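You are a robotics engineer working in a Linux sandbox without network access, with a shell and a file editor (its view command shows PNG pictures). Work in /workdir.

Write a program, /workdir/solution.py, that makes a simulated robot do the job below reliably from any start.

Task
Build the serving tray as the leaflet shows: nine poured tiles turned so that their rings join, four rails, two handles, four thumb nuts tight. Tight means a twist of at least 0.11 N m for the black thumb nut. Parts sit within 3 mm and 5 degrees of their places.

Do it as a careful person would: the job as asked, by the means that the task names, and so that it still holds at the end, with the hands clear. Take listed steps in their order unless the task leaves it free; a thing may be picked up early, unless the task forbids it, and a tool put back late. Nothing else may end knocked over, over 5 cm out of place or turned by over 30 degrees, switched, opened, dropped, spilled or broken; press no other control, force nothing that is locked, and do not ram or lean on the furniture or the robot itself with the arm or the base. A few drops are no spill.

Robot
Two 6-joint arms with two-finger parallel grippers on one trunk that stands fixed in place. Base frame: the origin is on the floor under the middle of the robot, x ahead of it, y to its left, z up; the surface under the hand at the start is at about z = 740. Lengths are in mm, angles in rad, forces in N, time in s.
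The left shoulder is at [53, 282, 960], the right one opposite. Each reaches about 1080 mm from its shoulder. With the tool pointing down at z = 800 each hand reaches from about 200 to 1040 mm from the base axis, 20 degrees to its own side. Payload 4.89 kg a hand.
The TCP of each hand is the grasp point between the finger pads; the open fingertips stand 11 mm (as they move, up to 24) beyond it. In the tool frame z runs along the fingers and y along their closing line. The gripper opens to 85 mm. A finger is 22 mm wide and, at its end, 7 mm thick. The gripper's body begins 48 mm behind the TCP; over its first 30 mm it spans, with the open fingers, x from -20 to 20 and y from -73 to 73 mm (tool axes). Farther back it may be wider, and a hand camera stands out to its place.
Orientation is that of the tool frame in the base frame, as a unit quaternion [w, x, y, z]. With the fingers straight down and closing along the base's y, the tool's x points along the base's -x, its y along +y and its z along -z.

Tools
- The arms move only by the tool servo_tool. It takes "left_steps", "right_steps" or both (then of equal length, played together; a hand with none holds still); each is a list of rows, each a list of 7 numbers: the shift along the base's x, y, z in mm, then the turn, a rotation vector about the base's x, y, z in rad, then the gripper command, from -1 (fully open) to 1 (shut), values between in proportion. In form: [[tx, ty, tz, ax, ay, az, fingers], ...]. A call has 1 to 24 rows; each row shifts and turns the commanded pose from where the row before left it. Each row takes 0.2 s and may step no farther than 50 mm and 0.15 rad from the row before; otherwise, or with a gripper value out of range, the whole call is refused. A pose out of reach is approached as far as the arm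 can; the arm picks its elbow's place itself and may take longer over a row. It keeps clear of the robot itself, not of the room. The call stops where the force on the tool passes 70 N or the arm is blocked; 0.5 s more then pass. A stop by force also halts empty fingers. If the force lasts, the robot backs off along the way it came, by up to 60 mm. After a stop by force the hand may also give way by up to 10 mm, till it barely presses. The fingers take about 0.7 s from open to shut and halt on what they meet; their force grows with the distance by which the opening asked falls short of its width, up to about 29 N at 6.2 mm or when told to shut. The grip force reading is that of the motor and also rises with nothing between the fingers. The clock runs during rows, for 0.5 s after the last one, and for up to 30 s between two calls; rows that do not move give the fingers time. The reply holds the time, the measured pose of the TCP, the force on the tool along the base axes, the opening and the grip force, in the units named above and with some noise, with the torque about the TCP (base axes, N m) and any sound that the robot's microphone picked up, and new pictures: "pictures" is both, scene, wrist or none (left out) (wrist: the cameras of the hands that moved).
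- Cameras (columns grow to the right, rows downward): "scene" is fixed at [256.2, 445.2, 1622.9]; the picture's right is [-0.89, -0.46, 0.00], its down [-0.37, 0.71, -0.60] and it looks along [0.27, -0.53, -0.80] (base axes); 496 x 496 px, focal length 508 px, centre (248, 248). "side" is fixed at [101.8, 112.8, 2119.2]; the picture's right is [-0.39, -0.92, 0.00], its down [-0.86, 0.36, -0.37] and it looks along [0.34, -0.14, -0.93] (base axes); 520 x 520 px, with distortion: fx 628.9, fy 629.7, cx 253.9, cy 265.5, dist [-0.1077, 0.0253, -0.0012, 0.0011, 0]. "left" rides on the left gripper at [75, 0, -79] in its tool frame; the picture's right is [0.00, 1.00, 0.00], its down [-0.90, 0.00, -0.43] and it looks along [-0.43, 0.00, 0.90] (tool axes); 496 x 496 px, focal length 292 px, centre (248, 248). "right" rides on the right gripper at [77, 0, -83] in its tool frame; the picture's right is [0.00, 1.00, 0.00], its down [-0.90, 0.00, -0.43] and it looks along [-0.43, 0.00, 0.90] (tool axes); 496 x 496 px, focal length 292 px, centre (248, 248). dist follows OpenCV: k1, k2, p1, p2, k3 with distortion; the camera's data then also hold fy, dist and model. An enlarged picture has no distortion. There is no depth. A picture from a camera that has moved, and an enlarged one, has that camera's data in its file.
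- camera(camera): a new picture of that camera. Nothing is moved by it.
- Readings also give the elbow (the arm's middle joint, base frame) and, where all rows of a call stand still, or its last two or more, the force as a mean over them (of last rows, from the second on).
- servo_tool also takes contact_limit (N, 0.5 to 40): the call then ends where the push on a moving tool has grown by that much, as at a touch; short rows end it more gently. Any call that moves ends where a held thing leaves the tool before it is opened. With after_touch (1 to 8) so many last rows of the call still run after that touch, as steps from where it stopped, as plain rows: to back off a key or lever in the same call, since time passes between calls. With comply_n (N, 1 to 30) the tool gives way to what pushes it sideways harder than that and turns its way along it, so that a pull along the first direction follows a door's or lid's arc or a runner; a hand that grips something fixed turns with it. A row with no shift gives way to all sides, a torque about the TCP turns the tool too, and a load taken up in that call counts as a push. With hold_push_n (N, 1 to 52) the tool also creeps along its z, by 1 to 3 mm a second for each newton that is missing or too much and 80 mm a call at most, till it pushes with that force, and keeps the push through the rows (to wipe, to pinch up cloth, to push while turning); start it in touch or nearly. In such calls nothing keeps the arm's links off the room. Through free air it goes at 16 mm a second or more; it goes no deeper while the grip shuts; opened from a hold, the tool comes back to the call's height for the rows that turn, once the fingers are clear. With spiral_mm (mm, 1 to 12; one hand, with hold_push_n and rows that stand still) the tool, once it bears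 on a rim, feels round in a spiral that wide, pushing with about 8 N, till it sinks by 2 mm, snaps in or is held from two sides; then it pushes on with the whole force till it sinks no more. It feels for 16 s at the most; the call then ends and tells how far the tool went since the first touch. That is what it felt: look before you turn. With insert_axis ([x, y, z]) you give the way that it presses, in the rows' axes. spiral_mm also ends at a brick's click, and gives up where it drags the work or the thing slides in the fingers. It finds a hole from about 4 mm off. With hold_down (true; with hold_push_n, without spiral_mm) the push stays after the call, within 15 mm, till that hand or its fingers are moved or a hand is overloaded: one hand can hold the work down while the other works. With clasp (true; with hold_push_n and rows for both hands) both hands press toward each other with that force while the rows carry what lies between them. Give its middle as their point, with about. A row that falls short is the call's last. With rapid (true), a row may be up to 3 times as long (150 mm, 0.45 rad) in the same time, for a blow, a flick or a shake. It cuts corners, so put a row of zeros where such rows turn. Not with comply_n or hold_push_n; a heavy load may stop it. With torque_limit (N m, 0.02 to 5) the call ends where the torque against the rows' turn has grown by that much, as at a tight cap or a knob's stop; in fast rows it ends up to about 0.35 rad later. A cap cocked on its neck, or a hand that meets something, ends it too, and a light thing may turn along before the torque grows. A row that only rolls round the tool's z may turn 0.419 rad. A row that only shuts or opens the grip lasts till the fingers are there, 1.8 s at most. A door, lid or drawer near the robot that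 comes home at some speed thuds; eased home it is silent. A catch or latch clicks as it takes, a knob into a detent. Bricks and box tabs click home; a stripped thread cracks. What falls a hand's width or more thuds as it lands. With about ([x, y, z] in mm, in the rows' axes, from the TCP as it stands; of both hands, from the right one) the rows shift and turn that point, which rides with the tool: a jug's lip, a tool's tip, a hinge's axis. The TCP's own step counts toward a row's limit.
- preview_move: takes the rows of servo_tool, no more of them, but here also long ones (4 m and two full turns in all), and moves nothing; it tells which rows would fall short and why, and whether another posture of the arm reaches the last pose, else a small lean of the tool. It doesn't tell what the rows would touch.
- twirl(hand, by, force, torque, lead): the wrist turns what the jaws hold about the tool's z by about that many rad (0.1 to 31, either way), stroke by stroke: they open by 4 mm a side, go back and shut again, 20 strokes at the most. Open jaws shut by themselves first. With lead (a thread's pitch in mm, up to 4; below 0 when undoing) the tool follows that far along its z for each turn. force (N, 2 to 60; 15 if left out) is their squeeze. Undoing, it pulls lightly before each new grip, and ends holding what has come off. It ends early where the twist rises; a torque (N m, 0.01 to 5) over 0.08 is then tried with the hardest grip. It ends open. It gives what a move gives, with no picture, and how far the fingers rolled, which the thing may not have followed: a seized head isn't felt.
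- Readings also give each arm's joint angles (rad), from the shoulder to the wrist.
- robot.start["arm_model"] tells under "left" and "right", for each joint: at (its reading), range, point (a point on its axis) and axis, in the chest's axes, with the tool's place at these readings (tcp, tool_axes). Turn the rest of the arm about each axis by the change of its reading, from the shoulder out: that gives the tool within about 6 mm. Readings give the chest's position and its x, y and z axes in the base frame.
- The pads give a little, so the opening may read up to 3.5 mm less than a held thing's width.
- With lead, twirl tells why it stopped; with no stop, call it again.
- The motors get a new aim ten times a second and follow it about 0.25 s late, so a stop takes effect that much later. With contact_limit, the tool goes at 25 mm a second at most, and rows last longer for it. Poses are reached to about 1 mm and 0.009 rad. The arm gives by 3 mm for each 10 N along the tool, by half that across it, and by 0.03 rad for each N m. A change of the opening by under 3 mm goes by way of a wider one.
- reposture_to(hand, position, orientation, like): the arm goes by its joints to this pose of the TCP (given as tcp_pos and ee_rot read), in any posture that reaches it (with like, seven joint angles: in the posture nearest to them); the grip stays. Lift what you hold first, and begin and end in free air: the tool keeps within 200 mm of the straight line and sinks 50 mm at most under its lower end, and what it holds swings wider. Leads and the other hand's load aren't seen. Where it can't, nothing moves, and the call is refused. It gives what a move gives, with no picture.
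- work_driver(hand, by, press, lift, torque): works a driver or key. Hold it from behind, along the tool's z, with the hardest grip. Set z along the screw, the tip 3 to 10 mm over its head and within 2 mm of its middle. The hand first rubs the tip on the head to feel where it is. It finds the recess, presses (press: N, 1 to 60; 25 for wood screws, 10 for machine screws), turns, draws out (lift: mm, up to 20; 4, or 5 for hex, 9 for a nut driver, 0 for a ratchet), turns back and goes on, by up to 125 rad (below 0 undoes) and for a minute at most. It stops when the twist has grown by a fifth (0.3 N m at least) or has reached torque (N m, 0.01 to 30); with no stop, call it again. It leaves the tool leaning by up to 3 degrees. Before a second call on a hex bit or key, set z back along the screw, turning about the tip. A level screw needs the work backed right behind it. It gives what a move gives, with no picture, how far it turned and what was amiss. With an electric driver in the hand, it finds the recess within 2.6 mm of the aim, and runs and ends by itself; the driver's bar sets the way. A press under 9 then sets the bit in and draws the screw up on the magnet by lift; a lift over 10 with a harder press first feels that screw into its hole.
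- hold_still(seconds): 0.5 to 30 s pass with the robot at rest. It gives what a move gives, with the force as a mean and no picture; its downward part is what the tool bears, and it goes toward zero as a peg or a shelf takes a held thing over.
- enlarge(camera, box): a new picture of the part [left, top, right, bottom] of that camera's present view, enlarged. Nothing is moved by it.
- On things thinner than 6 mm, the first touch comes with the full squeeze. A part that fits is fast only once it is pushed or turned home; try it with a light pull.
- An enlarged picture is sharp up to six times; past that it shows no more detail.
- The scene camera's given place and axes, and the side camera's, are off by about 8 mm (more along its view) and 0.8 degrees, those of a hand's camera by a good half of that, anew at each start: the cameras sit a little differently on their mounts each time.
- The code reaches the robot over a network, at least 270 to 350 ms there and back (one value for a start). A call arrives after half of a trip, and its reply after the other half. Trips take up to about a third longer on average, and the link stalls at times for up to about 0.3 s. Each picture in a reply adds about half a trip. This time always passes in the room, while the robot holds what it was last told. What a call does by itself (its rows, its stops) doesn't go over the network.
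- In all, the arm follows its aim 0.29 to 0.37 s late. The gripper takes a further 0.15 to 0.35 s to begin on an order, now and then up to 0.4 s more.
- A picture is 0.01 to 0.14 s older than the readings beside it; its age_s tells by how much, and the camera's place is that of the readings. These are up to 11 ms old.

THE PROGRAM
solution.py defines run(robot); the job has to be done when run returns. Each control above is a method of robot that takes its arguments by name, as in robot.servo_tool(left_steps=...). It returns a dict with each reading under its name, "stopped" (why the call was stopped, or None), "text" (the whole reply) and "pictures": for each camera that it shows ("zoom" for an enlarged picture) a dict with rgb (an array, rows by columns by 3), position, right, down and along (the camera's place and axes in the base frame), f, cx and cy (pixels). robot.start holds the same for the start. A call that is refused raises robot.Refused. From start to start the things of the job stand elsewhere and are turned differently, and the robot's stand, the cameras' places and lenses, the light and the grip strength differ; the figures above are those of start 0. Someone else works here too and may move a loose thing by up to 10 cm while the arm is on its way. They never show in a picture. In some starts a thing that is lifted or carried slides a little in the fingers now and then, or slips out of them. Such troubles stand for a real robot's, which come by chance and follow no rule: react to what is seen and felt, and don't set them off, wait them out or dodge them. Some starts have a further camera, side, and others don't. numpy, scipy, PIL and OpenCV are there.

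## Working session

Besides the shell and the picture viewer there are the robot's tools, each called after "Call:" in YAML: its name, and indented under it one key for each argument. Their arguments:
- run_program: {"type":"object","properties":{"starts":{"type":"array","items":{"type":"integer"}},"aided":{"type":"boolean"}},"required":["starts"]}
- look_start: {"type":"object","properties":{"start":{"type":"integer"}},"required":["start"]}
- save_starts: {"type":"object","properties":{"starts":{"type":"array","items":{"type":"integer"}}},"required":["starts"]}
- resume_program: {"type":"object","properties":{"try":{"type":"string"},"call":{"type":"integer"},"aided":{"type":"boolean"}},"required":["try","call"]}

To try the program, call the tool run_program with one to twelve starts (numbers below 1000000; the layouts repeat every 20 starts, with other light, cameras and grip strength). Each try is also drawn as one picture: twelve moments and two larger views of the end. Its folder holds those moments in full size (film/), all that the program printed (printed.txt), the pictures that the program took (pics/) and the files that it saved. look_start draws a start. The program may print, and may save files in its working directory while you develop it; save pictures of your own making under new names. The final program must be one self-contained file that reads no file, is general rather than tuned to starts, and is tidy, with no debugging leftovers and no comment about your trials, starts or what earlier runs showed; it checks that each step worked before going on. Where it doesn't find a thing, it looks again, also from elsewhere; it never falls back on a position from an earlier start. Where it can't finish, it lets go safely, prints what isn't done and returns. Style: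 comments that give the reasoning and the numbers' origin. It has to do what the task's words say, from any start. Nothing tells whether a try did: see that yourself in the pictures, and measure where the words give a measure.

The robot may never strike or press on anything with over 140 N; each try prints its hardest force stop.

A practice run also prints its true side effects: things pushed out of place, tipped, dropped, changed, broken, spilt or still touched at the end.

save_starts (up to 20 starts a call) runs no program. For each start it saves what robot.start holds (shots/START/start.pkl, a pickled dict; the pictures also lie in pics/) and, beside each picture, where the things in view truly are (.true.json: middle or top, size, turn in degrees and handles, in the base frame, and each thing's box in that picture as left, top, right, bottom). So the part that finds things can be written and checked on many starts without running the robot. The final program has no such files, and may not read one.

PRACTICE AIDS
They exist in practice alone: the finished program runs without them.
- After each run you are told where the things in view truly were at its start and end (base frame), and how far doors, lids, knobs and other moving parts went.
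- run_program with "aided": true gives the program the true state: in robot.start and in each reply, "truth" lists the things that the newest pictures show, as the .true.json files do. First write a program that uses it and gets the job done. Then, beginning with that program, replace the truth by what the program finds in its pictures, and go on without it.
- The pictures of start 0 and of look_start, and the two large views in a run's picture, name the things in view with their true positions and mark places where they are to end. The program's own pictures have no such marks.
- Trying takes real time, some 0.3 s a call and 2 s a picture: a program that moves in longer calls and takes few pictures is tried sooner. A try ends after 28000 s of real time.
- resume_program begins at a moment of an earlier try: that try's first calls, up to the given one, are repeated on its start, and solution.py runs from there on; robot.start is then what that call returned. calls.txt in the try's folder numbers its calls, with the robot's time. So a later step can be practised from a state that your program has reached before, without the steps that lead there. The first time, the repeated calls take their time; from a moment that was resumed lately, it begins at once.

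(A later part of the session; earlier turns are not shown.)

View /workdir/my/o.png

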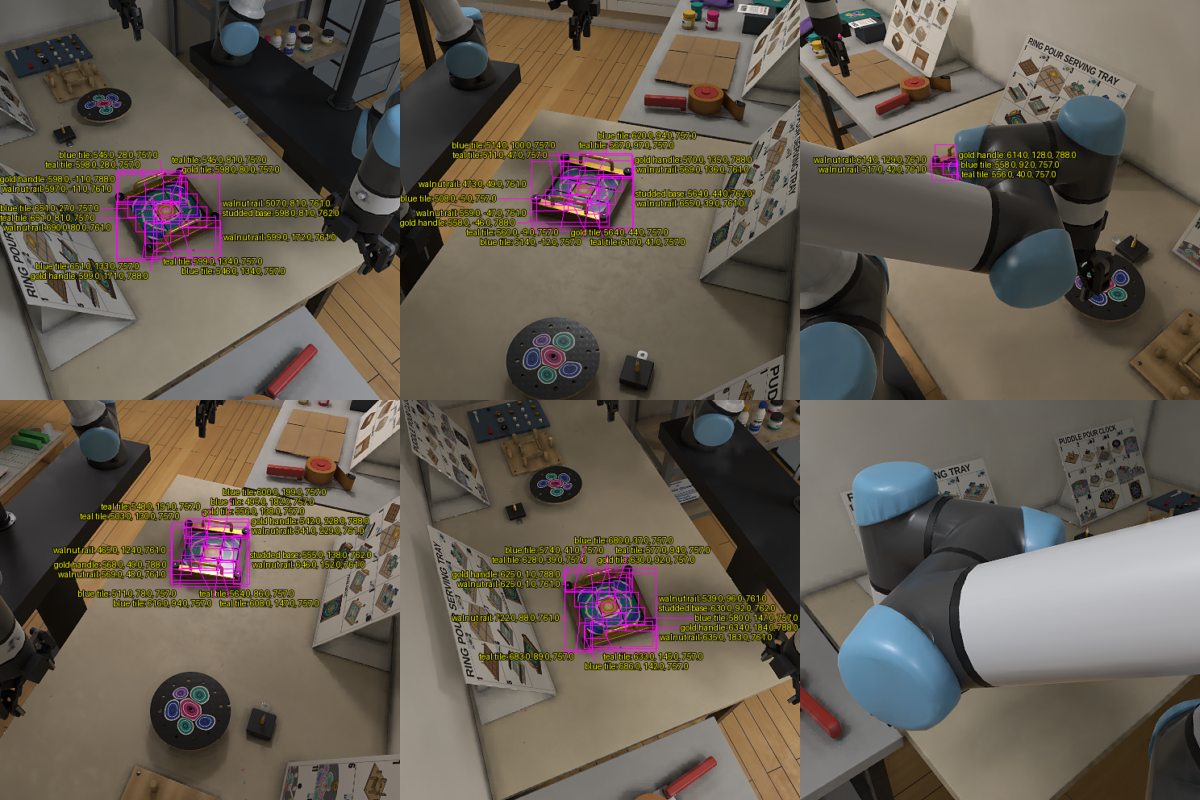

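```bash
cd /workdir; sed -n '/^\[46[0-9] /,/^\[485 /p' runs/026_start110/dev.txt | grep -v shares | cut -c1-200; echo; sed -n '/^\[165 /,/^\[200 /p' runs/026_start115/dev.txt | grep -v shares | cut -c1-200; echo;  sed -n '/^\[227 /,/^\[246 /p' runs/026_start110/dev.txt | cut -c1-200
```

```text
[460 1225s]     move work_down free off [ 0.4  1.  -4.4] F [-1.55 -1.69  5.18] M [-0.03  0.02  0.03] w 23.6
[460 1225s]     down True 5.8 calls 1
[461 1228s]   TIGHTEN
[462 1230s]     move tighten free off [-0.7 -0.3 -2.7] F [-0.28  0.08  0.16] M [ 0.02 -0.03  0.01] w 31.1
[463 1272s]     twirl 12.566370614359172 -> [660.4, 63.6, 801.6] 35.1 [0.02, -0.03, 0.02] fingers rolled: 12.566; strokes: 5
[464 1274s]     move tighten free off [ 0.8 -0.2  0.4] F [ 0.09 -0.16  0.46] M [ 0.02 -0.04  0.  ] w 35.1
[465 1325s]     twirl 12.566370614359172 -> [661.0, 63.2, 802.8] 35.1 [-0.02, 0.01, 0.02] fingers rolled: 12.566; strokes: 5
[466 1327s]     move tighten free off [-0.2 -0.5 -0.6] F [ 0.19 -0.08 -0.01] M [0.03 0.02 0.05] w 35.1
[467 1378s]     twirl 12.566370614359172 -> [660.6, 63.1, 800.2] 35.1 [0.0, 0.01, -0.03] fingers rolled: 12.566; strokes: 5
[468 1380s]     move tighten free off [ 0.2 -0.3 -0.3] F [ 0.08  0.19 -0.06] M [-0.01  0.02  0.  ] w 35.1
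[469 1393s]     twirl 12.566370614359172 -> [660.4, 61.7, 800.2] 35.1 [-0.03, -0.02, -0.03] fingers rolled: 0.0; strokes: 2; stopped: the twist at the wrist rose to the torque asked for
[473 1400s]     climb look_at_base base [-0.  0.  0.] [-0.  0.  0.] 0.82
[473 1400s]     rim look_at_base tray [-0.1  0.   0. ] [ 0.   0.  -0.1] g0.96 
[473 1400s]     rim sits thumb nut [0.1 0.2 0.2] [-0.4  0.8  0. ] g0.59 like 0.66
[473 1400s]   EXAMINE
[479 1412s]     body thumb nut [662.2  62.9 773.7] roll 17 pitch -1 [[0.89, 0.11, 0.01], [0.89, 0.11, 0.03], [0.88, 0.12, 0.01]]
[479 1412s]     rim examine thumb nut [ 0.  -1.9  0.2] [-14.8   0.6  -0.4] g0.70 like 0.63
[479 1412s]     rim examine thumb nut [ 0.1  0.1 -0.1] [-1.  -1.1 -0.7] g0.72 like 0.64
[479 1412s]     rim examine thumb nut [-0.3 -0.2 -0.2] [ 0.8 -1.5 -0.6] g0.73 like 0.61
[479 1412s]     rim examine under [ 0.6 -1.   0.7] [-6.8 -6.4 -0.3] g0.52 
[479 1412s]     rim examine under [-1.1  0.2  0.7] [-2.1 10.8  0.7] g0.55 
[479 1412s]     rim examine under [-0.4 -1.1  0.4] [-8.7 -3.8 -1.7] g0.57 
[479 1412s]   examined True thumb nut [660.3  62.2 773.2] tilt 2 roll 1 on table False
[479 1412s]     misfit [0.2 0.2]
[482 1436s]     climb look_at_base base [ 0. -0.  0.] [ 0.  -0.   0.6] 0.83
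[482 1436s]     rim look_at_base tray [0.4 0.1 0. ] [ 0.   0.  -0.5] g0.96 
[484 1441s]     rim look_at_studs stud [0.2 0.1 0. ] [-0.  0. -0.] g0.64 
[484 1441s] PICK thumb nut left [931. 390. 740.] yaw -75 tilt 0 lean 0.0 tips 3 open 36 room 3.2
[486 1446s]     rim pick thumb nut [-0.   0.8  0. ] [-0.  -0.  -0.8] g0.78 like 0.95
[486 1446s]     rim pick under [-0.1  0.8  0. ] [-0.  -0.  -0.6] g0.45 
[488 1451s]     move close_on free off [ 0.5  0.3 -0. ] F [0.1  0.05 0.12] M [-0.01 -0.02  0.03] w 35.8
[489 1453s]     picked w 23.4 [-0.21  0.   26.98]
[489 1453s]   line_up [-91.  91.  21.] yaw 99 h 12.5
[492 1461s]     rim check_hold thumb nut [ 1.1  0.  -0. ] [-0.  -0.4 -0. ] g0.95 
[492 1461s]     rim check_hold thumb nut [ 1.7  0.  -0.7] [-0.   0.1  0. ] g1.00 
[498 1472s]     settled 0.16 calls 5
[499 1475s]     move screw_on STOP ow 9 (left hand): the force on the tool changed by as much as w off [-0.9 -0.  -0.4] F [-0.1  0.4 -3.1] M [-0.03 -0.02  0.01] w 23.4
[499 1475s]     down True 5.1 calls 0
[500 1477s]   TIGHTEN
[501 1479s]     move tighten free off [-0.3  0.1  0.6] F [-0.34  0.09 -0.06] M [0.01 0.   0.  ] w 31.4
[502 1522s]     twirl 12.566370614359172 -> [451.9, 214.5, 805.7] 35.3 [0.01, -0.01, 0.01] fingers rolled: 12.566; strokes: 5
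[503 1524s]     move tighten free off [-0.   0.   0.5] F [-0.15  0.27  0.11] M [0.01 0.   0.01] w 35.3
[504 1575s]     twirl 12.566370614359172 -> [451.9, 214.5, 803.1] 35.3 [0.0, -0.01, 0.0] fingers rolled: 12.566; strokes: 5
[505 1577s]     move tighten free off [ 0.4 -1.  -0.2] F [-0.02  0.05 -0.1 ] M [-0.04 -0.01 -0.03] w 35.3
[506 1628s]     twirl 12.566370614359172 -> [451.7, 214.4, 800.8] 35.3 [0.02, 0.01, 0.0] fingers rolled: 12.566; strokes: 5
[507 1630s]     move tighten free off [-0.3 -0.2  0.3] F [ 0.06 -0.21  0.24] M [-0.01  0.03 -0.02] w 35.3
[508 1654s]     twirl 12.566370614359172 -> [451.3, 214.3, 800.3] 35.3 [0.0, -0.03, 0.01] fingers rolled: 1.065; strokes: 3; stopped: the twist at the wrist rose to the torque asked for
[512 1659s]     climb look_at_base base [-1. -0. -0.] [ 0.  0. -0.] 0.83
[512 1659s]     rim look_at_base tray [0.2 0.  0. ] [ 0.  -0.  -0.1] g0.95 
[512 1659s]     rim sits thumb nut [ 0.1 -0.2 -0.2] [-0.3  0.1  0. ] g0.76 like 0.46
[512 1659s]     misfit [0.2 0.2]
[512 1659s]   MAKE_WAY
[513 1669s] PICK thumb nut right [ 970. -136.  740.] yaw 41 tilt 0 lean -0.5 tips 3 open 36 room 9.9
[515 1676s]     rim pick thumb nut [-0.5 -0.2  0. ] [ 0.  -0.  -0.8] g0.77 like 0.87
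[515 1676s]     rim pick under [-0.5 -0.3  0. ] [ 0.  -0.  -0.7] g0.45 
[517 1680s]     move close_on free off [-0.8  0.5 -0.5] F [-0.06  0.07 -0.11] M [0.02 0.03 0.04] w 35.6
[518 1682s]     picked w 23.4 [ 5.19  0.   30.21]
[518 1682s]   PUT_DOWN
[521 1690s]     move put_down STOP ow 8 (right hand): the force on the tool changed by as much as  off [-1.1  0.8  2.9] F [-1.17 -0.94  2.87] M [ 0.02 -0.01  0.01] w 23.4
[524 1697s]     rim look_at_studs stud [ 0.2  0.8 -0. ] [ 0. -0. -0.] g0.75 
[524 1697s] PICK thumb nut right [ 850. -136.  740.] yaw -19 tilt 0 lean 0.0 tips 5.5 open 36 room 23.3
[526 1702s]     rim pick thumb nut [-0.9 -0.3  0. ] [ 0.  -0.  -1.1] g0.78 like 0.89
[526 1702s]     rim pick under [-1.1 -0.4  0. ] [-0.  -0.  -0.3] g0.44 
[528 1707s]     move close_on free off [-0.2  0.6 -0.8] F [0.22 0.11 0.16] M [ 0.01 -0.02  0.01] w 36.1
[529 1709s]     picked w 23.2 [-0.34  0.   28.48]
[529 1709s]   line_up [-91. -91.  21.] yaw 99 h 12.5
[532 1716s]     rim check_hold thumb nut [ 0.4  0.3 -0.1] [ 0.  -0.9 -0. ] g1.00 
[532 1716s]     rim check_hold thumb nut [ 1.   0.4 -0.9] [ 0.  -0.2 -0. ] g0.97 
[535 1722s]     settled 0.06 calls 2
[536 1725s]     move screw_on STOP ow 9 (right hand): the force on the tool changed by as much as  off [0.1 0.3 0.1] F [-0.9  0.1  0.5] M [0.05 0.01 0.02] w 23.2
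[536 1725s]     down True 5.6 calls 0
[537 1727s]   TIGHTEN
[538 1729s]     move tighten free off [0.5 0.4 0.2] F [0.05 0.19 0.  ] M [ 0.02  0.02 -0.03] w 31.1
[539 1772s]     twirl 12.566370614359172 -> [479.8, 35.3, 805.8] 35.1 [0.02, 0.03, -0.01] fingers rolled: 12.566; strokes: 5
[540 1774s]     move tighten free off [-0.1 -0.6 -0.6] F [-0.19  0.07 -0.24] M [0.   0.04 0.  ] w 35.1
[541 1825s]     twirl 12.566370614359172 -> [479.3, 34.3, 802.4] 35.1 [-0.01, -0.03, 0.01] fingers rolled: 12.566; strokes: 5
[542 1827s]     move tighten free off [-0.3  1.2  0.1] F [ 0.12 -0.11 -0.21] M [ 0.04  0.03 -0.01] w 35.1
[543 1877s]     twirl 12.566370614359172 -> [479.4, 35.0, 799.6] 35.1 [0.02, 0.0, 0.01] fingers rolled: 12.566; strokes: 5
[544 1879s]     move tighten free off [-1.   0.3  0.2] F [ 0.22 -0.1  -0.08] M [ 0.01 -0.01  0.  ] w 35.1
[545 1892s]     twirl 12.566370614359172 -> [478.9, 33.8, 800.8] 35.1 [-0.04, 0.0, 0.03] fingers rolled: 0.017; strokes: 2; stopped: the twist at the wrist rose to the torque asked for
[549 1899s]     climb look_at_base base [ 0. -1. -0.] [-0.  0.  0.] 0.82
[549 1899s]     rim look_at_base tray [0.1 0.4 0. ] [ 0.  -0.  -0.1] g0.98 
[549 1899s]     rim sits thumb nut [ 0.1  0.7 -0. ] [-0.2  1.1  0. ] g0.81 like 0.67
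[549 1899s]     misfit [0.7 0. ]
[553 1914s] ** The tray is built: every part was seen in its place, and all four thumb nuts are tight.

[165 398s]     climb look_at_base base [1. 0. 0.] [ 0.  0. -0.] 0.88
[165 398s]     ribs look_at_base 1 [-0.8 -0.2  0. ] [0. 0. 0.] n 20 
[165 398s]     rim sits edge tile [-0.4  0.1  0.4] [-0.2 -1.4  0.2] g0.91 like 0.44
[165 398s]     misfit [0.5 1.1]
[165 398s]   MAKE_WAY
[165 398s] PICK edge tile right [ 985. -187.  740.] yaw 58 tilt 0 lean -0.5 tips 2.5 open 62 room 33.3
[167 406s]     rim pick edge tile [-1. -1. -0.] [ 0.   0.  -1.6] g0.93 like 0.71
[169 410s]     move close_on free off [ 0.6 -1.2 -0.6] F [ 0.01  0.07 -0.14] M [ 0.02 -0.01  0.01] w 62.0
[170 412s]     picked w 50.0 [ 9.04  0.   24.32]
[170 412s]   PUT_DOWN
[174 425s]     move put_down STOP ow 7 (right hand): the force on the tool changed by as much as  off [-0. -0.  3.] F [0.1 0.3 0.9] M [0.01 0.01 0.04] w 50.0
[175 427s] PICK edge tile right [ 745. -277.  740.] yaw 58 tilt 0 lean 0.0 tips 5.5 open 62 room 1.1
[178 436s]     rim pick edge tile [0.3 2.1 0. ] [-0. -0.  0.] g0.91 like 0.61
[186 450s]     settled 0.4 calls 7
[187 453s]     move close_on free off [-0.7 -0.1  0.4] F [ 0.08  0.21 -0.21] M [-0.02 -0.02  0.  ] w 62.2
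[188 455s]     picked w 50.0 [-0.42  0.   26.87]
[188 455s]   line_up [ 0. 53.  0.] yaw -5 h 5.9
[190 461s]     rim check_hold edge tile [ 0.6  0.4 -0.2] [-0.  -0.1  0. ] g0.95 
[190 461s]     rim check_hold edge tile [ 0.7  0.4 -0.3] [-0.   0.   0.1] g0.95 
[195 471s]     settled 0.37 calls 4
[196 473s]     move lay_tile free off [-1.2  0.6  1.7] F [ 0.78 -0.29  2.01] M [-0.12  0.02  0.02] w 50.0
[201 480s]     climb look_at_base base [-0.  0.  0.] [ 0.  0. -0.] 0.87
[201 480s]     ribs look_at_base 1 [-0.1 -0.   0. ] [0. 0. 0.] n 16 
[201 480s]     rim sits edge tile [0.3 0.6 0.1] [-0.4 -0.1 -0.1] g1.00 like 0.61
[201 480s]     misfit [0.7 0.4]
[201 480s] PICK corner tile right [ 597. -164.  740.] yaw 0 tilt 0 lean 0.0 tips 4 open 62 room 60.0
[203 486s]     rim pick corner tile [1.  0.2 0. ] [ 0.   0.  -0.4] g1.00 like 0.67
[205 491s]     move close_on free off [-1.4 -0.2  0.9] F [-0.04 -0.16 -0.1 ] M [0.   0.01 0.01] w 62.2
[206 493s]     picked w 49.7 [-1.25  0.   25.88]
[206 493s]   line_up [-53. -53.   0.] yaw -5 h 6.9
[208 498s]     rim check_hold corner tile [-0.2  0.  -0.3] [-0.  -0.  -0.1] g0.93 
[208 498s]     rim check_hold corner tile [-0.1  0.  -0.4] [ 0.   0.1 -0.1] g0.93 
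[209 500s]     settled 0.39 calls 0
[210 502s]     move lay_tile STOP ow 4 (right hand): the force on the tool changed by as much as  off [-0.4  0.2  1.8] F [-0.6 -0.6  0.5] M [0.04 0.01 0.04] w 49.7
[215 509s]     climb look_at_base base [-0.  0.  0.] [0.  0.  0.6] 0.87
[215 509s]     ribs look_at_base 1 [-0.2  0.1  0. ] [ 0.   0.  -0.6] n 12 
[215 509s]     rim sits corner tile [ 0.6 -0.2  0.4] [ 0.3  0.3 -0.1] g0.97 like 0.66
[215 509s]     misfit [0.6 0.7]
[215 509s] PICK corner tile right [784. -87. 740.] yaw 22 tilt 0 lean 0.0 tips 4 open 62 room 29.8
[217 515s]     rim pick corner tile [1.2 0.9 0. ] [-0.   0.  -0.7] g1.00 like 0.66
[219 519s]     move close_on free off [ 0.5  0.5 -1. ] F [-0.12  0.1  -0.18] M [ 0.   -0.02 -0.02] w 62.0
[220 522s]     picked w 50.1 [ 0.73  0.   23.97]
[220 522s]   line_up [-53.  53.   0.] yaw -5 h 8.8
[222 527s]     rim check_hold corner tile [-0.3  0.2 -0.1] [-0.  -0.1  0.1] g1.00 
[222 527s]     rim check_hold corner tile [-0.3  0.1 -0.1] [-0.  -0.2  0.1] g0.98 
[231 544s]     settled 0.95 calls 8
[232 545s]     move lay_tile STOP ow 4 (right hand): the force on the tool changed by as much as  off [-0.4 -0.2  1.6] F [0.44 0.76 0.78] M [-0.04  0.02  0.02] w 50.1
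[237 553s]     climb look_at_base base [0. 0. 0.] [ 0.  0. -0.] 0.86
[237 553s]     ribs look_at_base 1 [-0.4  0.1  0. ] [ 0.  0. -0.] n 8 
[237 553s]     rim sits corner tile [-0.3  0.3  0.1] [-0.3 -0.   0.1] g1.00 like 0.63
[237 553s]     misfit [0.5 0.2]
[237 553s] PICK corner tile right [ 699. -183.  740.] yaw -15 tilt 0 lean 0.0 tips 4 open 62 room 55.2
[239 559s]     rim pick corner tile [0.7 0.4 0. ] [ 0.   0.  -0.8] g0.98 like 0.69
[241 563s]     move close_on free off [-0.6 -0.3  0.2] F [ 0.05 -0.03  0.14] M [ 0.   -0.02  0.05] w 61.8
[242 566s]     picked w 50.1 [-0.47  0.   25.17]
[242 566s]   line_up [ 53. -53.   0.] yaw 85 h 7.6
[244 571s]     rim check_hold corner tile [-0.7  0.8  0.2] [-0.  -0.1  0.1] g0.95 
[244 571s]     rim check_hold corner tile [-0.8  0.8  0.3] [-0.  -0.2  0.1] g0.95 
[246 575s]     settled 0.45 calls 1
[247 577s]     move lay_tile STOP ow 5 (right hand): the force on the tool changed by as much as  off [-0.2  1.2  1.4] F [ 0.43 -0.26  1.57] M [-0.01  0.04 -0.01] w 50.1
[252 586s]     climb look_at_base base [1. 0. 0.] [0. 0. 0.] 0.86
[252 586s]     ribs look_at_base 1 [-0.5 -0.4  0. ] [0.  0.  0.1] n 4 
[252 586s]     rim sits corner tile [ 0.2 -0.5 -0. ] [ 0.   0.4 -0.1] g0.93 like 0.49
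[252 586s]     misfit [0.6 0.2]
[255 599s]     climb look_at_base base [-0.  0.  0.] [0.  0.  0.6] 0.88
[255 599s]     ribs look_at_base 1 [ 0.2 -0.1  0. ] [ 0.   0.  -0.7] n 4 
[255 599s] PICK corner tile left [521.  52. 740.] yaw 35 tilt 0 lean 0.0 tips 4 open 62 room 54.1
[257 604s]     rim pick corner tile [ 1.  -0.4 -0. ] [-0.   0.  -0.9] g1.00 like 0.70
[259 608s]     move close_on free off [0.2 0.5 0.8] F [-0.15 -0.38 -0.21] M [0.01 0.01 0.  ] w 62.4
[260 611s]     picked w 50.2 [ 0.46  0.   25.97]
[260 611s]   line_up [53. 53.  0.] yaw -5 h 6.8
[262 616s]     rim check_hold corner tile [-0.2 -0.2  0.1] [-0.  -0.4 -0.1] g0.98 
[262 616s]     rim check_hold corner tile [-0.3 -0.2  0.2] [-0.  -0.5 -0. ] g0.95 
[264 620s]     settled 0.47 calls 1
[265 622s]     move lay_tile STOP ow 6 (left hand): the force on the tool changed by as much as w off [-0.3  0.8  1.4] F [0.52 0.85 1.88] M [0.02 0.02 0.01] w 50.2
[270 630s]     climb look_at_base base [0. 0. 0.] [0.  0.  0.6] 0.88
[270 630s]     rim look_at_base tray [-0.3  0.   0. ] [-0.  -0.  -0.4] g0.98 
[270 630s]     rim sits corner tile [-0.6 -0.   0.9] [-0.1  0.3  0.1] g0.99 like 0.70
[270 630s]     misfit [0.6 1.1]
[272 635s]     rim look_at_studs stud [ 0.1 -0.1  0. ] [ 0. -0.  0.] g0.80 
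[274 639s]     rim look_at_studs stud [ 0.1 -0.1  0. ] [-0.  0. -0.] g0.88 
[274 639s] PICK lower rail left [700. 275. 740.] yaw -4 tilt 0 lean 0.0 tips 11 open 32 room 19.1
[276 643s]     rim pick lower rail [ 0.2  0.3 -0. ] [ 0.   0.  -0.3] g0.94 like 0.88
[276 643s]     rim pick lower rail [ 2.1  0.3 -0. ] [ 0.   0.  -0.2] g0.72 like 0.81
[276 643s]     rim pick lower rail [-1.4  0.3  0. ] [ 0.   0.  -0.3] g0.76 like 0.83
[276 643s]     rim pick upper rail [ 1.5  0.3 -0. ] [-0.  -0.  -0.3] g0.76 like 0.81
[276 643s]     rim pick upper rail [-3.2  0.3 -0. ] [ 0.   0.  -0.2] g0.73 like 0.81
[276 643s]     rim pick upper rail [-0.5  0.2  0. ] [-0.  -0.  -0.2] g0.63 like 0.77
[278 650s]     move close_on free off [ 1.8 -0.7 -0.1] F [-0.1   0.23  0.16] M [ 0.03 -0.03 -0.01] w 31.8
[279 652s]     picked w 20.1 [ 1.71  0.   35.18]
[279 652s]   line_up [-91.   0.   0.] yaw 85 h 33.5
[281 657s]     rim check_hold lower rail [-0.5  0.2 -0.2] [ 0.  -0.2 -0. ] g0.82 
[281 657s]     rim check_hold lower rail [0.  0.3 0.7] [-0. -1. -0.] g0.83 
[290 674s]     settled 0.57 calls 8
[291 676s]     move slip_on free off [0.  0.  0.7] F [ 0.02 -0.04 -0.51] M [-0.01  0.01  0.  ] w 20.1
[292 678s]     move slip_on STOP ow 6 (left hand): the force on the tool changed by as much as w off [ 0.   0.9 22. ] F [ 1.3  0.8 -0.4] M [-0.04 -0.02 -0.06] w 20.1
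[293 684s]     move work_down free off [  0.6  -0.2 -20.1] F [-0.28 -0.02  4.29] M [-0.14  0.    0.1 ] w 20.1
[293 684s]     down True 0.4 calls 1
< truncated lines 185-550 >
...0.1] g0.76 like 0.81
[357 837s]     move close_on free off [ 1.  -0.8 -0.1] F [ 0.13 -0.31 -0.14] M [-0.02 -0.01  0.01] w 31.5
[358 839s]     picked w 20.0 [ 1.33  0.   35.08]
[358 839s]   line_up [  0. -91.   0.] yaw 9 h 24.5
[360 845s]     rim check_hold upper rail [ 0.1 -0.5 -0.1] [-0.   0.1 -0. ] g0.92 
[360 845s]     rim check_hold upper rail [-0.2 -0.4 -1. ] [-0.   0.7 -0. ] g0.93 
[368 860s]     settled 0.39 calls 7
[369 862s]     move slip_on free off [-0.2 -0.3 -0.8] F [-0.18  0.06 -0.41] M [ 0.03  0.01 -0.02] w 20.0
[370 866s]     move slip_on free off [-0.7  0.1  1.1] F [-0.13  0.3   1.73] M [ 0.05 -0.01 -0.05] w 20.0
[370 866s]     down True -0.4 calls 0
[375 873s]     climb look_at_base base [-0.  0.  0.] [-0.  -0.   0.6] 0.87
[375 873s]     rim look_at_base tray [ 0.1 -0.1  0. ] [ 0.  -0.  -0.6] g0.95 
[375 873s]     rim sits upper rail [-0.5 -0.4  0. ] [-0.5  0.1 -0.1] g0.93 like 0.38
[375 873s]     misfit [0.7 0.2]
[377 879s]     rim look_at_studs stud [ 0.3 -0.   0. ] [-0.  0.  0.] g0.72 
[379 883s]     rim look_at_studs stud [ 0.1 -0.1 -0. ] [ 0. -0. -0.] g0.75 
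[379 883s] PICK handle left [847.  62. 740.] yaw -86 tilt 0 lean 0.0 tips 14 open 26 room 23.6
[381 888s]     rim pick handle [0.1 0.5 0. ] [-0.   0.   0.1] g1.00 like 0.89
[381 888s]     rim pick handle [ 1.2  0.5 -0. ] [ 0.  -0.   0.1] g0.79 like 0.85
[381 888s]     rim pick handle [-1.   0.5 -0. ] [-0.  -0.   0.1] g0.76 like 0.82
[383 894s]     move close_on free off [1.3 0.2 0.3] F [0.15 0.   0.03] M [0.   0.02 0.01] w 25.5
[384 896s]     picked w 9.5 [-0.15  0.   38.39]
[384 896s]   line_up [  0. -91.  18.] yaw 9 h 15.5
[386 901s]     rim check_hold handle [ 0.5 -0.4 -0.2] [ 1.9 -0.   0. ] g0.87 
[386 901s]     rim check_hold handle [ 0.5 -0.4 -0.6] [2.  0.2 0. ] g0.87 
[388 906s]     settled 0.54 calls 1
[389 908s]     move slip_on free off [-0.   0.4 -0.8] F [-0.04 -0.02 -0.72] M [0.   0.   0.02] w 9.5
[390 910s]     move slip_on free off [-0.7  1.1  0.9] F [1.07 0.15 1.24] M [-0.01  0.12  0.  ] w 9.5
[390 910s]     down True -0.6 calls 0
[395 917s]     climb look_at_base base [ 0. -0.  0.] [0.  0.  0.6] 0.86
[395 917s]     rim look_at_base tray [ 0.3 -0.   0. ] [ 0.  -0.  -0.5] g0.95 
[395 917s]     rim sits handle [ 0.8 -0.8 -0.7] [ 1.7 -0.1 -0. ] g0.94 like 0.64
[395 917s]     misfit [1.1 1.2]
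[397 923s]     rim look_at_studs stud [ 0.4 -0.1  0. ] [-0.  0. -0.] g0.73 
[399 927s]     rim look_at_studs stud [ 0.3 -0.1  0. ] [-0.  0. -0.] g0.72 
[399 927s] PICK handle left [842. 284. 740.] yaw -82 tilt 0 lean 0.0 tips 14 open 26 room 27.2
[401 932s]     rim pick handle [ 0.6 -0.1 -0. ] [-0.  -0.   0.1] g1.00 like 0.88
[401 932s]     rim pick handle [ 1.7 -0.2 -0. ] [0.  0.  0.1] g0.79 like 0.84
[401 932s]     rim pick handle [-0.7 -0.2 -0. ] [0.  0.  0.1] g0.77 like 0.82
[403 938s]     move close_on free off [ 0.6 -0.4  1.3] F [ 0.15 -0.12  0.25] M [0.03 0.04 0.01] w 25.8
[404 940s]     picked w 9.7 [ 0.27  0.   39.39]
[404 940s]   line_up [ 0. 91. 18.] yaw 9 h 15.5
[406 946s]     rim check_hold handle [ 0.1 -0.4  0.2] [ 2. -0. -0.] g0.80 
[406 946s]     rim check_hold handle [ 0.7 -0.3  1. ] [ 2.  -0.7 -0. ] g0.79 
[413 959s]     settled 0.63 calls 6
[414 961s]     move slip_on free off [-0.5 -0.5  1.3] F [ 0.83  0.09 -0.55] M [0.01 0.   0.  ] w 9.7
[415 963s]     move slip_on STOP ow 6 (left hand): the force on the tool changed by as much as w off [ 0.9 -0.3  1.2] F [1.9 0.8 1.2] M [0.02 0.09 0.01] w 9.7
[415 963s]     down True -0.3 calls 0
[420 970s]     climb look_at_base base [0. 0. 0.] [0.  0.  0.6] 0.83
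[420 970s]     rim look_at_base tray [ 0.2 -0.1  0. ] [ 0.   0.  -0.5] g0.94 
[420 970s]     rim sits handle [-0.1  0.3 -0.1] [-0.4 -0.1 -0.1] g0.87 like 0.68
[420 970s]     misfit [0.5 0.4]
[422 978s]     rim look_at_studs stud [-0.2  0.1 -0. ] [ 0. -0. -0.] g0.73 
[422 978s] PICK thumb nut left [908. 438. 740.] yaw 14 tilt 0 lean 0.0 tips 3 open 36 room 12.0
[424 982s]     rim pick thumb nut [0.5 1.3 0. ] [ 0.  -0.  -0.6] g0.69 like 0.88
[424 982s]     rim pick under [0.3 1.2 0. ] [ 0.  -0.  -0.6] g0.39 
[424 982s]     shares pick thumb nut [0.92 0.08 0.02]
[424 982s]     shares pick thumb nut [0.92 0.08 0.01]
[426 987s]     move close_on free off [0.4 0.9 1.3] F [ 0.15 -0.11 -0.05] M [-0.03 -0.05  0.  ] w 36.0
[427 989s]     picked w 23.8 [ 0.75  0.   28.18]
[427 989s]   line_up [91. 91. 21.] yaw 99 h 12.5
[429 995s]     rim check_hold thumb nut [ 0.3 -0.2  0. ] [ 0.  -0.3 -0. ] g0.97 
[429 995s]     rim check_hold thumb nut [ 0.6 -0.1 -0.3] [ 0.   0.1 -0. ] g0.97 
[431 999s]     settled 0.45 calls 1
[432 1001s]     move screw_on STOP ow 9 (left hand): the force on the tool changed by as much as w off [ 0.1  0.7 -0.2] F [ 0.95  1.64 -1.32] M [ 0.07 -0.13  0.  ] w 23.8
[432 1001s]     down True 5.3 calls 0
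[433 1004s]   TIGHTEN
[434 1005s]     move tighten free off [-1.1  0.4  0.8] F [0.06 0.06 0.06] M [ 0.01  0.01 -0.03] w 32.7
[435 1048s]     twirl 12.566370614359172 -> [632.2, 242.0, 805.7] 35.1 [0.01, -0.01, 0.0] fingers rolled: 12.566; strokes: 5
[436 1050s]     move tighten free off [ 0.1 -0.1  0.2] F [ 0.08  0.11 -0.07] M [ 0.01 -0.01  0.03] w 35.1
[437 1101s]     twirl 12.566370614359172 -> [632.2, 242.3, 803.1] 35.1 [0.0, 0.01, 0.0] fingers rolled: 12.566; strokes: 5
[438 1103s]     move tighten free off [ 0.2  0.1 -1.3] F [ 0.   -0.14 -0.38] M [-0.01  0.01 -0.03] w 35.1
[439 1155s]     twirl 12.566370614359172 -> [632.0, 242.6, 799.0] 35.1 [0.0, -0.03, -0.02] fingers rolled: 12.566; strokes: 5
[440 1157s]     move tighten free off [-0.   0.2 -0.4] F [ 0.1   0.17 -0.07] M [ 0.01 -0.01  0.  ] w 35.1
[441 1171s]     twirl 12.566370614359172 -> [632.2, 242.0, 800.1] 35.1 [0.0, 0.02, -0.01] fingers rolled: 0.157; strokes: 2; stopped: the twist at the wrist rose to the torque asked for
[445 1178s]     climb look_at_base base [-0. -0.  0.] [0. 0. 0.] 0.83
[445 1178s]     rim look_at_base tray [-0.1  0.4  0. ] [ 0.  -0.   0.1] g0.95 
[445 1178s]     rim sits thumb nut [-0.1  0.2 -0.4] [-0.4  0.5  0. ] g0.79 like 0.50
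[445 1178s]     misfit [0.2 0.4]
[448 1192s]     climb look_at_base base [-0.  0. -0.] [0. 0. 0.] 0.82
[448 1192s]     rim look_at_base tray [0.1 0.3 0. ] [-0.  0.  0.] g0.96 
[450 1197s]     rim look_at_studs stud [-0.2  0.2  0. ] [ 0. -0. -0.] g0.62 
[450 1197s] PICK thumb nut right [ 927. -220.  740.] yaw 3 tilt 0 lean 0.0 tips 3 open 36 room 31.8
[452 1203s]     rim pick thumb nut [-0.1  0.7  0. ] [ 0.  -0.  -1.1] g0.70 like 0.90
[452 1203s]     rim pick under [-0.9  1.4  0. ] [ 0.  -0.  -0.2] g0.44 
[452 1203s]     shares pick thumb nut [0.97 0.03 0.05]
[452 1203s]     shares pick thumb nut [0.94 0.06 0.08]
[454 1207s]     move close_on free off [-1.2  1.1 -0.3] F [0.12 0.01 0.16] M [0.01 0.02 0.  ] w 36.5
[455 1210s]     picked w 23.6 [-1.27  0.   26.48]
[455 1210s]   line_up [ 91. -91.  21.] yaw 99 h 12.5
[457 1216s]     rim check_hold thumb nut [ 0.6  0.7 -0.4] [-0.  -0.7 -0. ] g1.00 
[457 1216s]     rim check_hold thumb nut [ 1.3  0.8 -1.2] [-0.  -0.1 -0. ] g1.00 
[458 1218s]     settled 0.34 calls 0
[459 1220s]     move screw_on STOP ow 5 (right hand): the force on the tool changed by as much as  off [-0.2  0.7  4.7] F [ 0.3  0.  -0.1] M [-0.03  0.01 -0.01] w 23.6
[460 1225s]     move work_down free off [ 0.4  1.  -4.4] F [-1.55 -1.69  5.18] M [-0.03  0.02  0.03] w 23.6
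[460 1225s]     down True 5.8 calls 1
[461 1228s]   TIGHTEN
[462 1230s]     move tighten free off [-0.7 -0.3 -2.7] F [-0.28  0.08  0.16] M [ 0.02 -0.03  0.01] w 31.1
[463 1272s]     twirl 12.566370614359172 -> [660.4, 63.6, 801.6] 35.1 [0.02, -0.03, 0.02] fingers rolled: 12.566; strokes: 5
[464 1274s]     move tighten free off [ 0.8 -0.2  0.4] F [ 0.09 -0.16  0.46] M [ 0.02 -0.04  0.  ] w 35.1
[465 1325s]     twirl 12.566370614359172 -> [661.0, 63.2, 802.8] 35.1 [-0.02, 0.01, 0.02] fingers rolled: 12.566; strokes: 5
[466 1327s]     move tighten free off [-0.2 -0.5 -0.6] F [ 0.19 -0.08 -0.01] M [0.03 0.02 0.05] w 35.1
[467 1378s]     twirl 12.566370614359172 -> [660.6, 63.1, 800.2] 35.1 [0.0, 0.01, -0.03] fingers rolled: 12.566; strokes: 5
[468 1380s]     move tighten free off [ 0.2 -0.3 -0.3] F [ 0.08  0.19 -0.06] M [-0.01  0.02  0.  ] w 35.1
[469 1393s]     twirl 12.566370614359172 -> [660.4, 61.7, 800.2] 35.1 [-0.03, -0.02, -0.03] fingers rolled: 0.0; strokes: 2; stopped: the twist at the wrist rose to the torque asked for
[473 1400s]     climb look_at_base base [-0.  0.  0.] [-0.  0.  0.] 0.82
[473 1400s]     rim look_at_base tray [-0.1  0.   0. ] [ 0.   0.  -0.1] g0.96 
[473 1400s]     rim sits thumb nut [0.1 0.2 0.2] [-0.4  0.8  0. ] g0.59 like 0.66
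[473 1400s]   EXAMINE
[479 1412s]     body thumb nut [662.2  62.9 773.7] roll 17 pitch -1 [[0.89, 0.11, 0.01], [0.89, 0.11, 0.03], [0.88, 0.12, 0.01]]
[479 1412s]     rim examine thumb nut [ 0.  -1.9  0.2] [-14.8   0.6  -0.4] g0.70 like 0.63
[479 1412s]     rim examine thumb nut [ 0.1  0.1 -0.1] [-1.  -1.1 -0.7] g0.72 like 0.64
[479 1412s]     rim examine thumb nut [-0.3 -0.2 -0.2] [ 0.8 -1.5 -0.6] g0.73 like 0.61
[479 1412s]     rim examine under [ 0.6 -1.   0.7] [-6.8 -6.4 -0.3] g0.52 
[479 1412s]     rim examine under [-1.1  0.2  0.7] [-2.1 10.8  0.7] g0.55 
[479 1412s]     rim examine under [-0.4 -1.1  0.4] [-8.7 -3.8 -1.7] g0.57 
[479 1412s]   examined True thumb nut [660.3  62.2 773.2] tilt 2 roll 1 on table False
[479 1412s]     misfit [0.2 0.2]
[482 1436s]     climb look_at_base base [ 0. -0.  0.] [ 0.  -0.   0.6] 0.83
[482 1436s]     rim look_at_base tray [0.4 0.1 0. ] [ 0.   0.  -0.5] g0.96 
[484 1441s]     rim look_at_studs stud [0.2 0.1 0. ] [-0.  0. -0.] g0.64 
[484 1441s] PICK thumb nut left [931. 390. 740.] yaw -75 tilt 0 lean 0.0 tips 3 open 36 room 3.2
[486 1446s]     rim pick thumb nut [-0.   0.8  0. ] [-0.  -0.  -0.8] g0.78 like 0.95
[486 1446s]     rim pick under [-0.1  0.8  0. ] [-0.  -0.  -0.6] g0.45 
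[486 1446s]     shares pick thumb nut [0.92 0.08 0.01]
[486 1446s]     shares pick thumb nut [0.92 0.08 0.01]
[488 1451s]     move close_on free off [ 0.5  0.3 -0. ] F [0.1  0.05 0.12] M [-0.01 -0.02  0.03] w 35.8
[489 1453s]     picked w 23.4 [-0.21  0.   26.98]
[489 1453s]   line_up [-91.  91.  21.] yaw 99 h 12.5
[492 1461s]     rim check_hold thumb nut [ 1.1  0.  -0. ] [-0.  -0.4 -0. ] g0.95 
[492 1461s]     rim check_hold thumb nut [ 1.7  0.  -0.7] [-0.   0.1  0. ] g1.00 
[498 1472s]     settled 0.16 calls 5
[499 1475s]     move screw_on STOP ow 9 (left hand): the force on the tool changed by as much as w off [-0.9 -0.  -0.4] F [-0.1  0.4 -3.1] M [-0.03 -0.02  0.01] w 23.4
[499 1475s]     down True 5.1 calls 0
[500 1477s]   TIGHTEN
[501 1479s]     move tighten free off [-0.3  0.1  0.6] F [-0.34  0.09 -0.06] M [0.01 0.   0.  ] w 31.4
[502 1522s]     twirl 12.566370614359172 -> [451.9, 214.5, 805.7] 35.3 [0.01, -0.01, 0.01] fingers rolled: 12.566; strokes: 5
[503 1524s]     move tighten free off [-0.   0.   0.5] F [-0.15  0.27  0.11] M [0.01 0.   0.01] w 35.3
[504 1575s]     twirl 12.566370614359172 -> [451.9, 214.5, 803.1] 35.3 [0.0, -0.01, 0.0] fingers rolled: 12.566; strokes: 5
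[505 1577s]     move tighten free off [ 0.4 -1.  -0.2] F [-0.02  0.05 -0.1 ] M [-0.04 -0.01 -0.03] w 35.3
[506 1628s]     twirl 12.566370614359172 -> [451.7, 214.4, 800.8] 35.3 [0.02, 0.01, 0.0] fingers rolled: 12.566; strokes: 5
[507 1630s]     move tighten free off [-0.3 -0.2  0.3] F [ 0.06 -0.21  0.24] M [-0.01  0.03 -0.02] w 35.3
[508 1654s]     twirl 12.566370614359172 -> [451.3, 214.3, 800.3] 35.3 [0.0, -0.03, 0.01] fingers rolled: 1.065; strokes: 3; stopped: the twist at the wrist rose to the torque asked for
[512 1659s]     climb look_at_base base [-1. -0. -0.] [ 0.  0. -0.] 0.83
[512 1659s]     rim look_at_base tray [0.2 0.  0. ] [ 0.  -0.  -0.1] g0.95 
[512 1659s]     rim sits thumb nut [ 0.1 -0.2 -0.2] [-0.3  0.1  0. ] g0.76 like 0.46
[512 1659s]     misfit [0.2 0.2]
[512 1659s]   MAKE_WAY
[513 1669s] PICK thumb nut right [ 970. -136.  740.] yaw 41 tilt 0 lean -0.5 tips 3 open 36 room 9.9
[515 1676s]     rim pick thumb nut [-0.5 -0.2  0. ] [ 0.  -0.  -0.8] g0.77 like 0.87
[515 1676s]     rim pick under [-0.5 -0.3  0. ] [ 0.  -0.  -0.7] g0.45 
[515 1676s]     shares pick thumb nut [0.98 0.02 0.05]
[515 1676s]     shares pick thumb nut [0.98 0.02 0.04]
[517 1680s]     move close_on free off [-0.8  0.5 -0.5] F [-0.06  0.07 -0.11] M [0.02 0.03 0.04] w 35.6
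[518 1682s]     picked w 23.4 [ 5.19  0.   30.21]
[518 1682s]   PUT_DOWN
[521 1690s]     move put_down STOP ow 8 (right hand): the force on the tool changed by as much as  off [-1.1  0.8  2.9] F [-1.17 -0.94  2.87] M [ 0.02 -0.01  0.01] w 23.4
[524 1697s]     rim look_at_studs stud [ 0.2  0.8 -0. ] [ 0. -0. -0.] g0.75 
[524 1697s] PICK thumb nut right [ 850. -136.  740.] yaw -19 tilt 0 lean 0.0 tips 5.5 open 36 room 23.3
[526 1702s]     rim pick thumb nut [-0.9 -0.3  0. ] [ 0.  -0.  -1.1] g0.78 like 0.89
[526 1702s]     rim pick under [-1.1 -0.4  0. ] [-0.  -0.  -0.3] g0.44 
[526 1702s]     shares pick thumb nut [0.96 0.04 0.04]
[526 1702s]     shares pick thumb nut [0.96 0.04 0.04]
[528 1707s]     move close_on free off [-0.2  0.6 -0.8] F [0.22 0.11 0.16] M [ 0.01 -0.02  0.01] w 36.1
[529 1709s]     picked w 23.2 [-0.34  0.   28.48]
[529 1709s]   line_up [-91. -91.  21.] yaw 99 h 12.5
[532 1716s]     rim check_hold thumb nut [ 0.4  0.3 -0.1] [ 0.  -0.9 -0. ] g1.00 
[532 1716s]     rim check_hold thumb nut [ 1.   0.4 -0.9] [ 0.  -0.2 -0. ] g0.97 
[535 1722s]     settled 0.06 calls 2
[536 1725s]     move screw_on STOP ow 9 (right hand): the force on the tool changed by as much as  off [0.1 0.3 0.1] F [-0.9  0.1  0.5] M [0.05 0.01 0.02] w 23.2
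[536 1725s]     down True 5.6 calls 0
[537 1727s]   TIGHTEN
[538 1729s]     move tighten free off [0.5 0.4 0.2] F [0.05 0.19 0.  ] M [ 0.02  0.02 -0.03] w 31.1
[539 1772s]     twirl 12.566370614359172 -> [479.8, 35.3, 805.8] 35.1 [0.02, 0.03, -0.01] fingers rolled: 12.566; strokes: 5
[540 1774s]     move tighten free off [-0.1 -0.6 -0.6] F [-0.19  0.07 -0.24] M [0.   0.04 0.  ] w 35.1
[541 1825s]     twirl 12.566370614359172 -> [479.3, 34.3, 802.4] 35.1 [-0.01, -0.03, 0.01] fingers rolled: 12.566; strokes: 5
[542 1827s]     move tighten free off [-0.3  1.2  0.1] F [ 0.12 -0.11 -0.21] M [ 0.04  0.03 -0.01] w 35.1
[543 1877s]     twirl 12.566370614359172 -> [479.4, 35.0, 799.6] 35.1 [0.02, 0.0, 0.01] fingers rolled: 12.566; strokes: 5
[544 1879s]     move tighten free off [-1.   0.3  0.2] F [ 0.22 -0.1  -0.08] M [ 0.01 -0.01  0.  ] w 35.1
[545 1892s]     twirl 12.566370614359172 -> [478.9, 33.8, 800.8] 35.1 [-0.04, 0.0, 0.03] fingers rolled: 0.017; strokes: 2; stopped: the twist at the wrist rose to the torque asked for
[549 1899s]     climb look_at_base base [ 0. -1. -0.] [-0.  0.  0.] 0.82
[549 1899s]     rim look_at_base tray [0.1 0.4 0. ] [ 0.  -0.  -0.1] g0.98 
[549 1899s]     rim sits thumb nut [ 0.1  0.7 -0. ] [-0.2  1.1  0. ] g0.81 like 0.67
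[549 1899s]     misfit [0.7 0. ]
[553 1914s] ** The tray is built: every part was seen in its place, and all four thumb nuts are tight.
```

```bash
cd /workdir && ls && ls runs | tail -12 && wc -l my/sol.py src/*.py && cat my/mk.sh
```

```text
my
pics
runs
shots
solution.py
src
src_017
start0
023_start89
023_start90
023_start91
023_start92
024_start92
025_start92
026_start103
026_start106
026_start109
026_start110
026_start112
026_start115
  1897 my/sol.py
   342 src/a_core.py
   455 src/b_parts.py
   124 src/c_table.py
   357 src/d_job.py
    96 src/dev.py
   619 src/e_job.py
    39 src/x1.py
    27 src/x10.py
    36 src/x11.py
    21 src/x12.py
    41 src/x2.py
    24 src/x3.py
    22 src/x4.py
     1 src/x5.py
    27 src/x6.py
    35 src/x7.py
     8 src/x8.py
    17 src/x9.py
  4188 total
cd /workdir; cat src/[a-f]_*.py > my/sol.py; cat my/sol.py src/dev.py src/${1:-x5}.py > solution.py; python3 -c "import ast;ast.parse(open('solution.py').read())"
```

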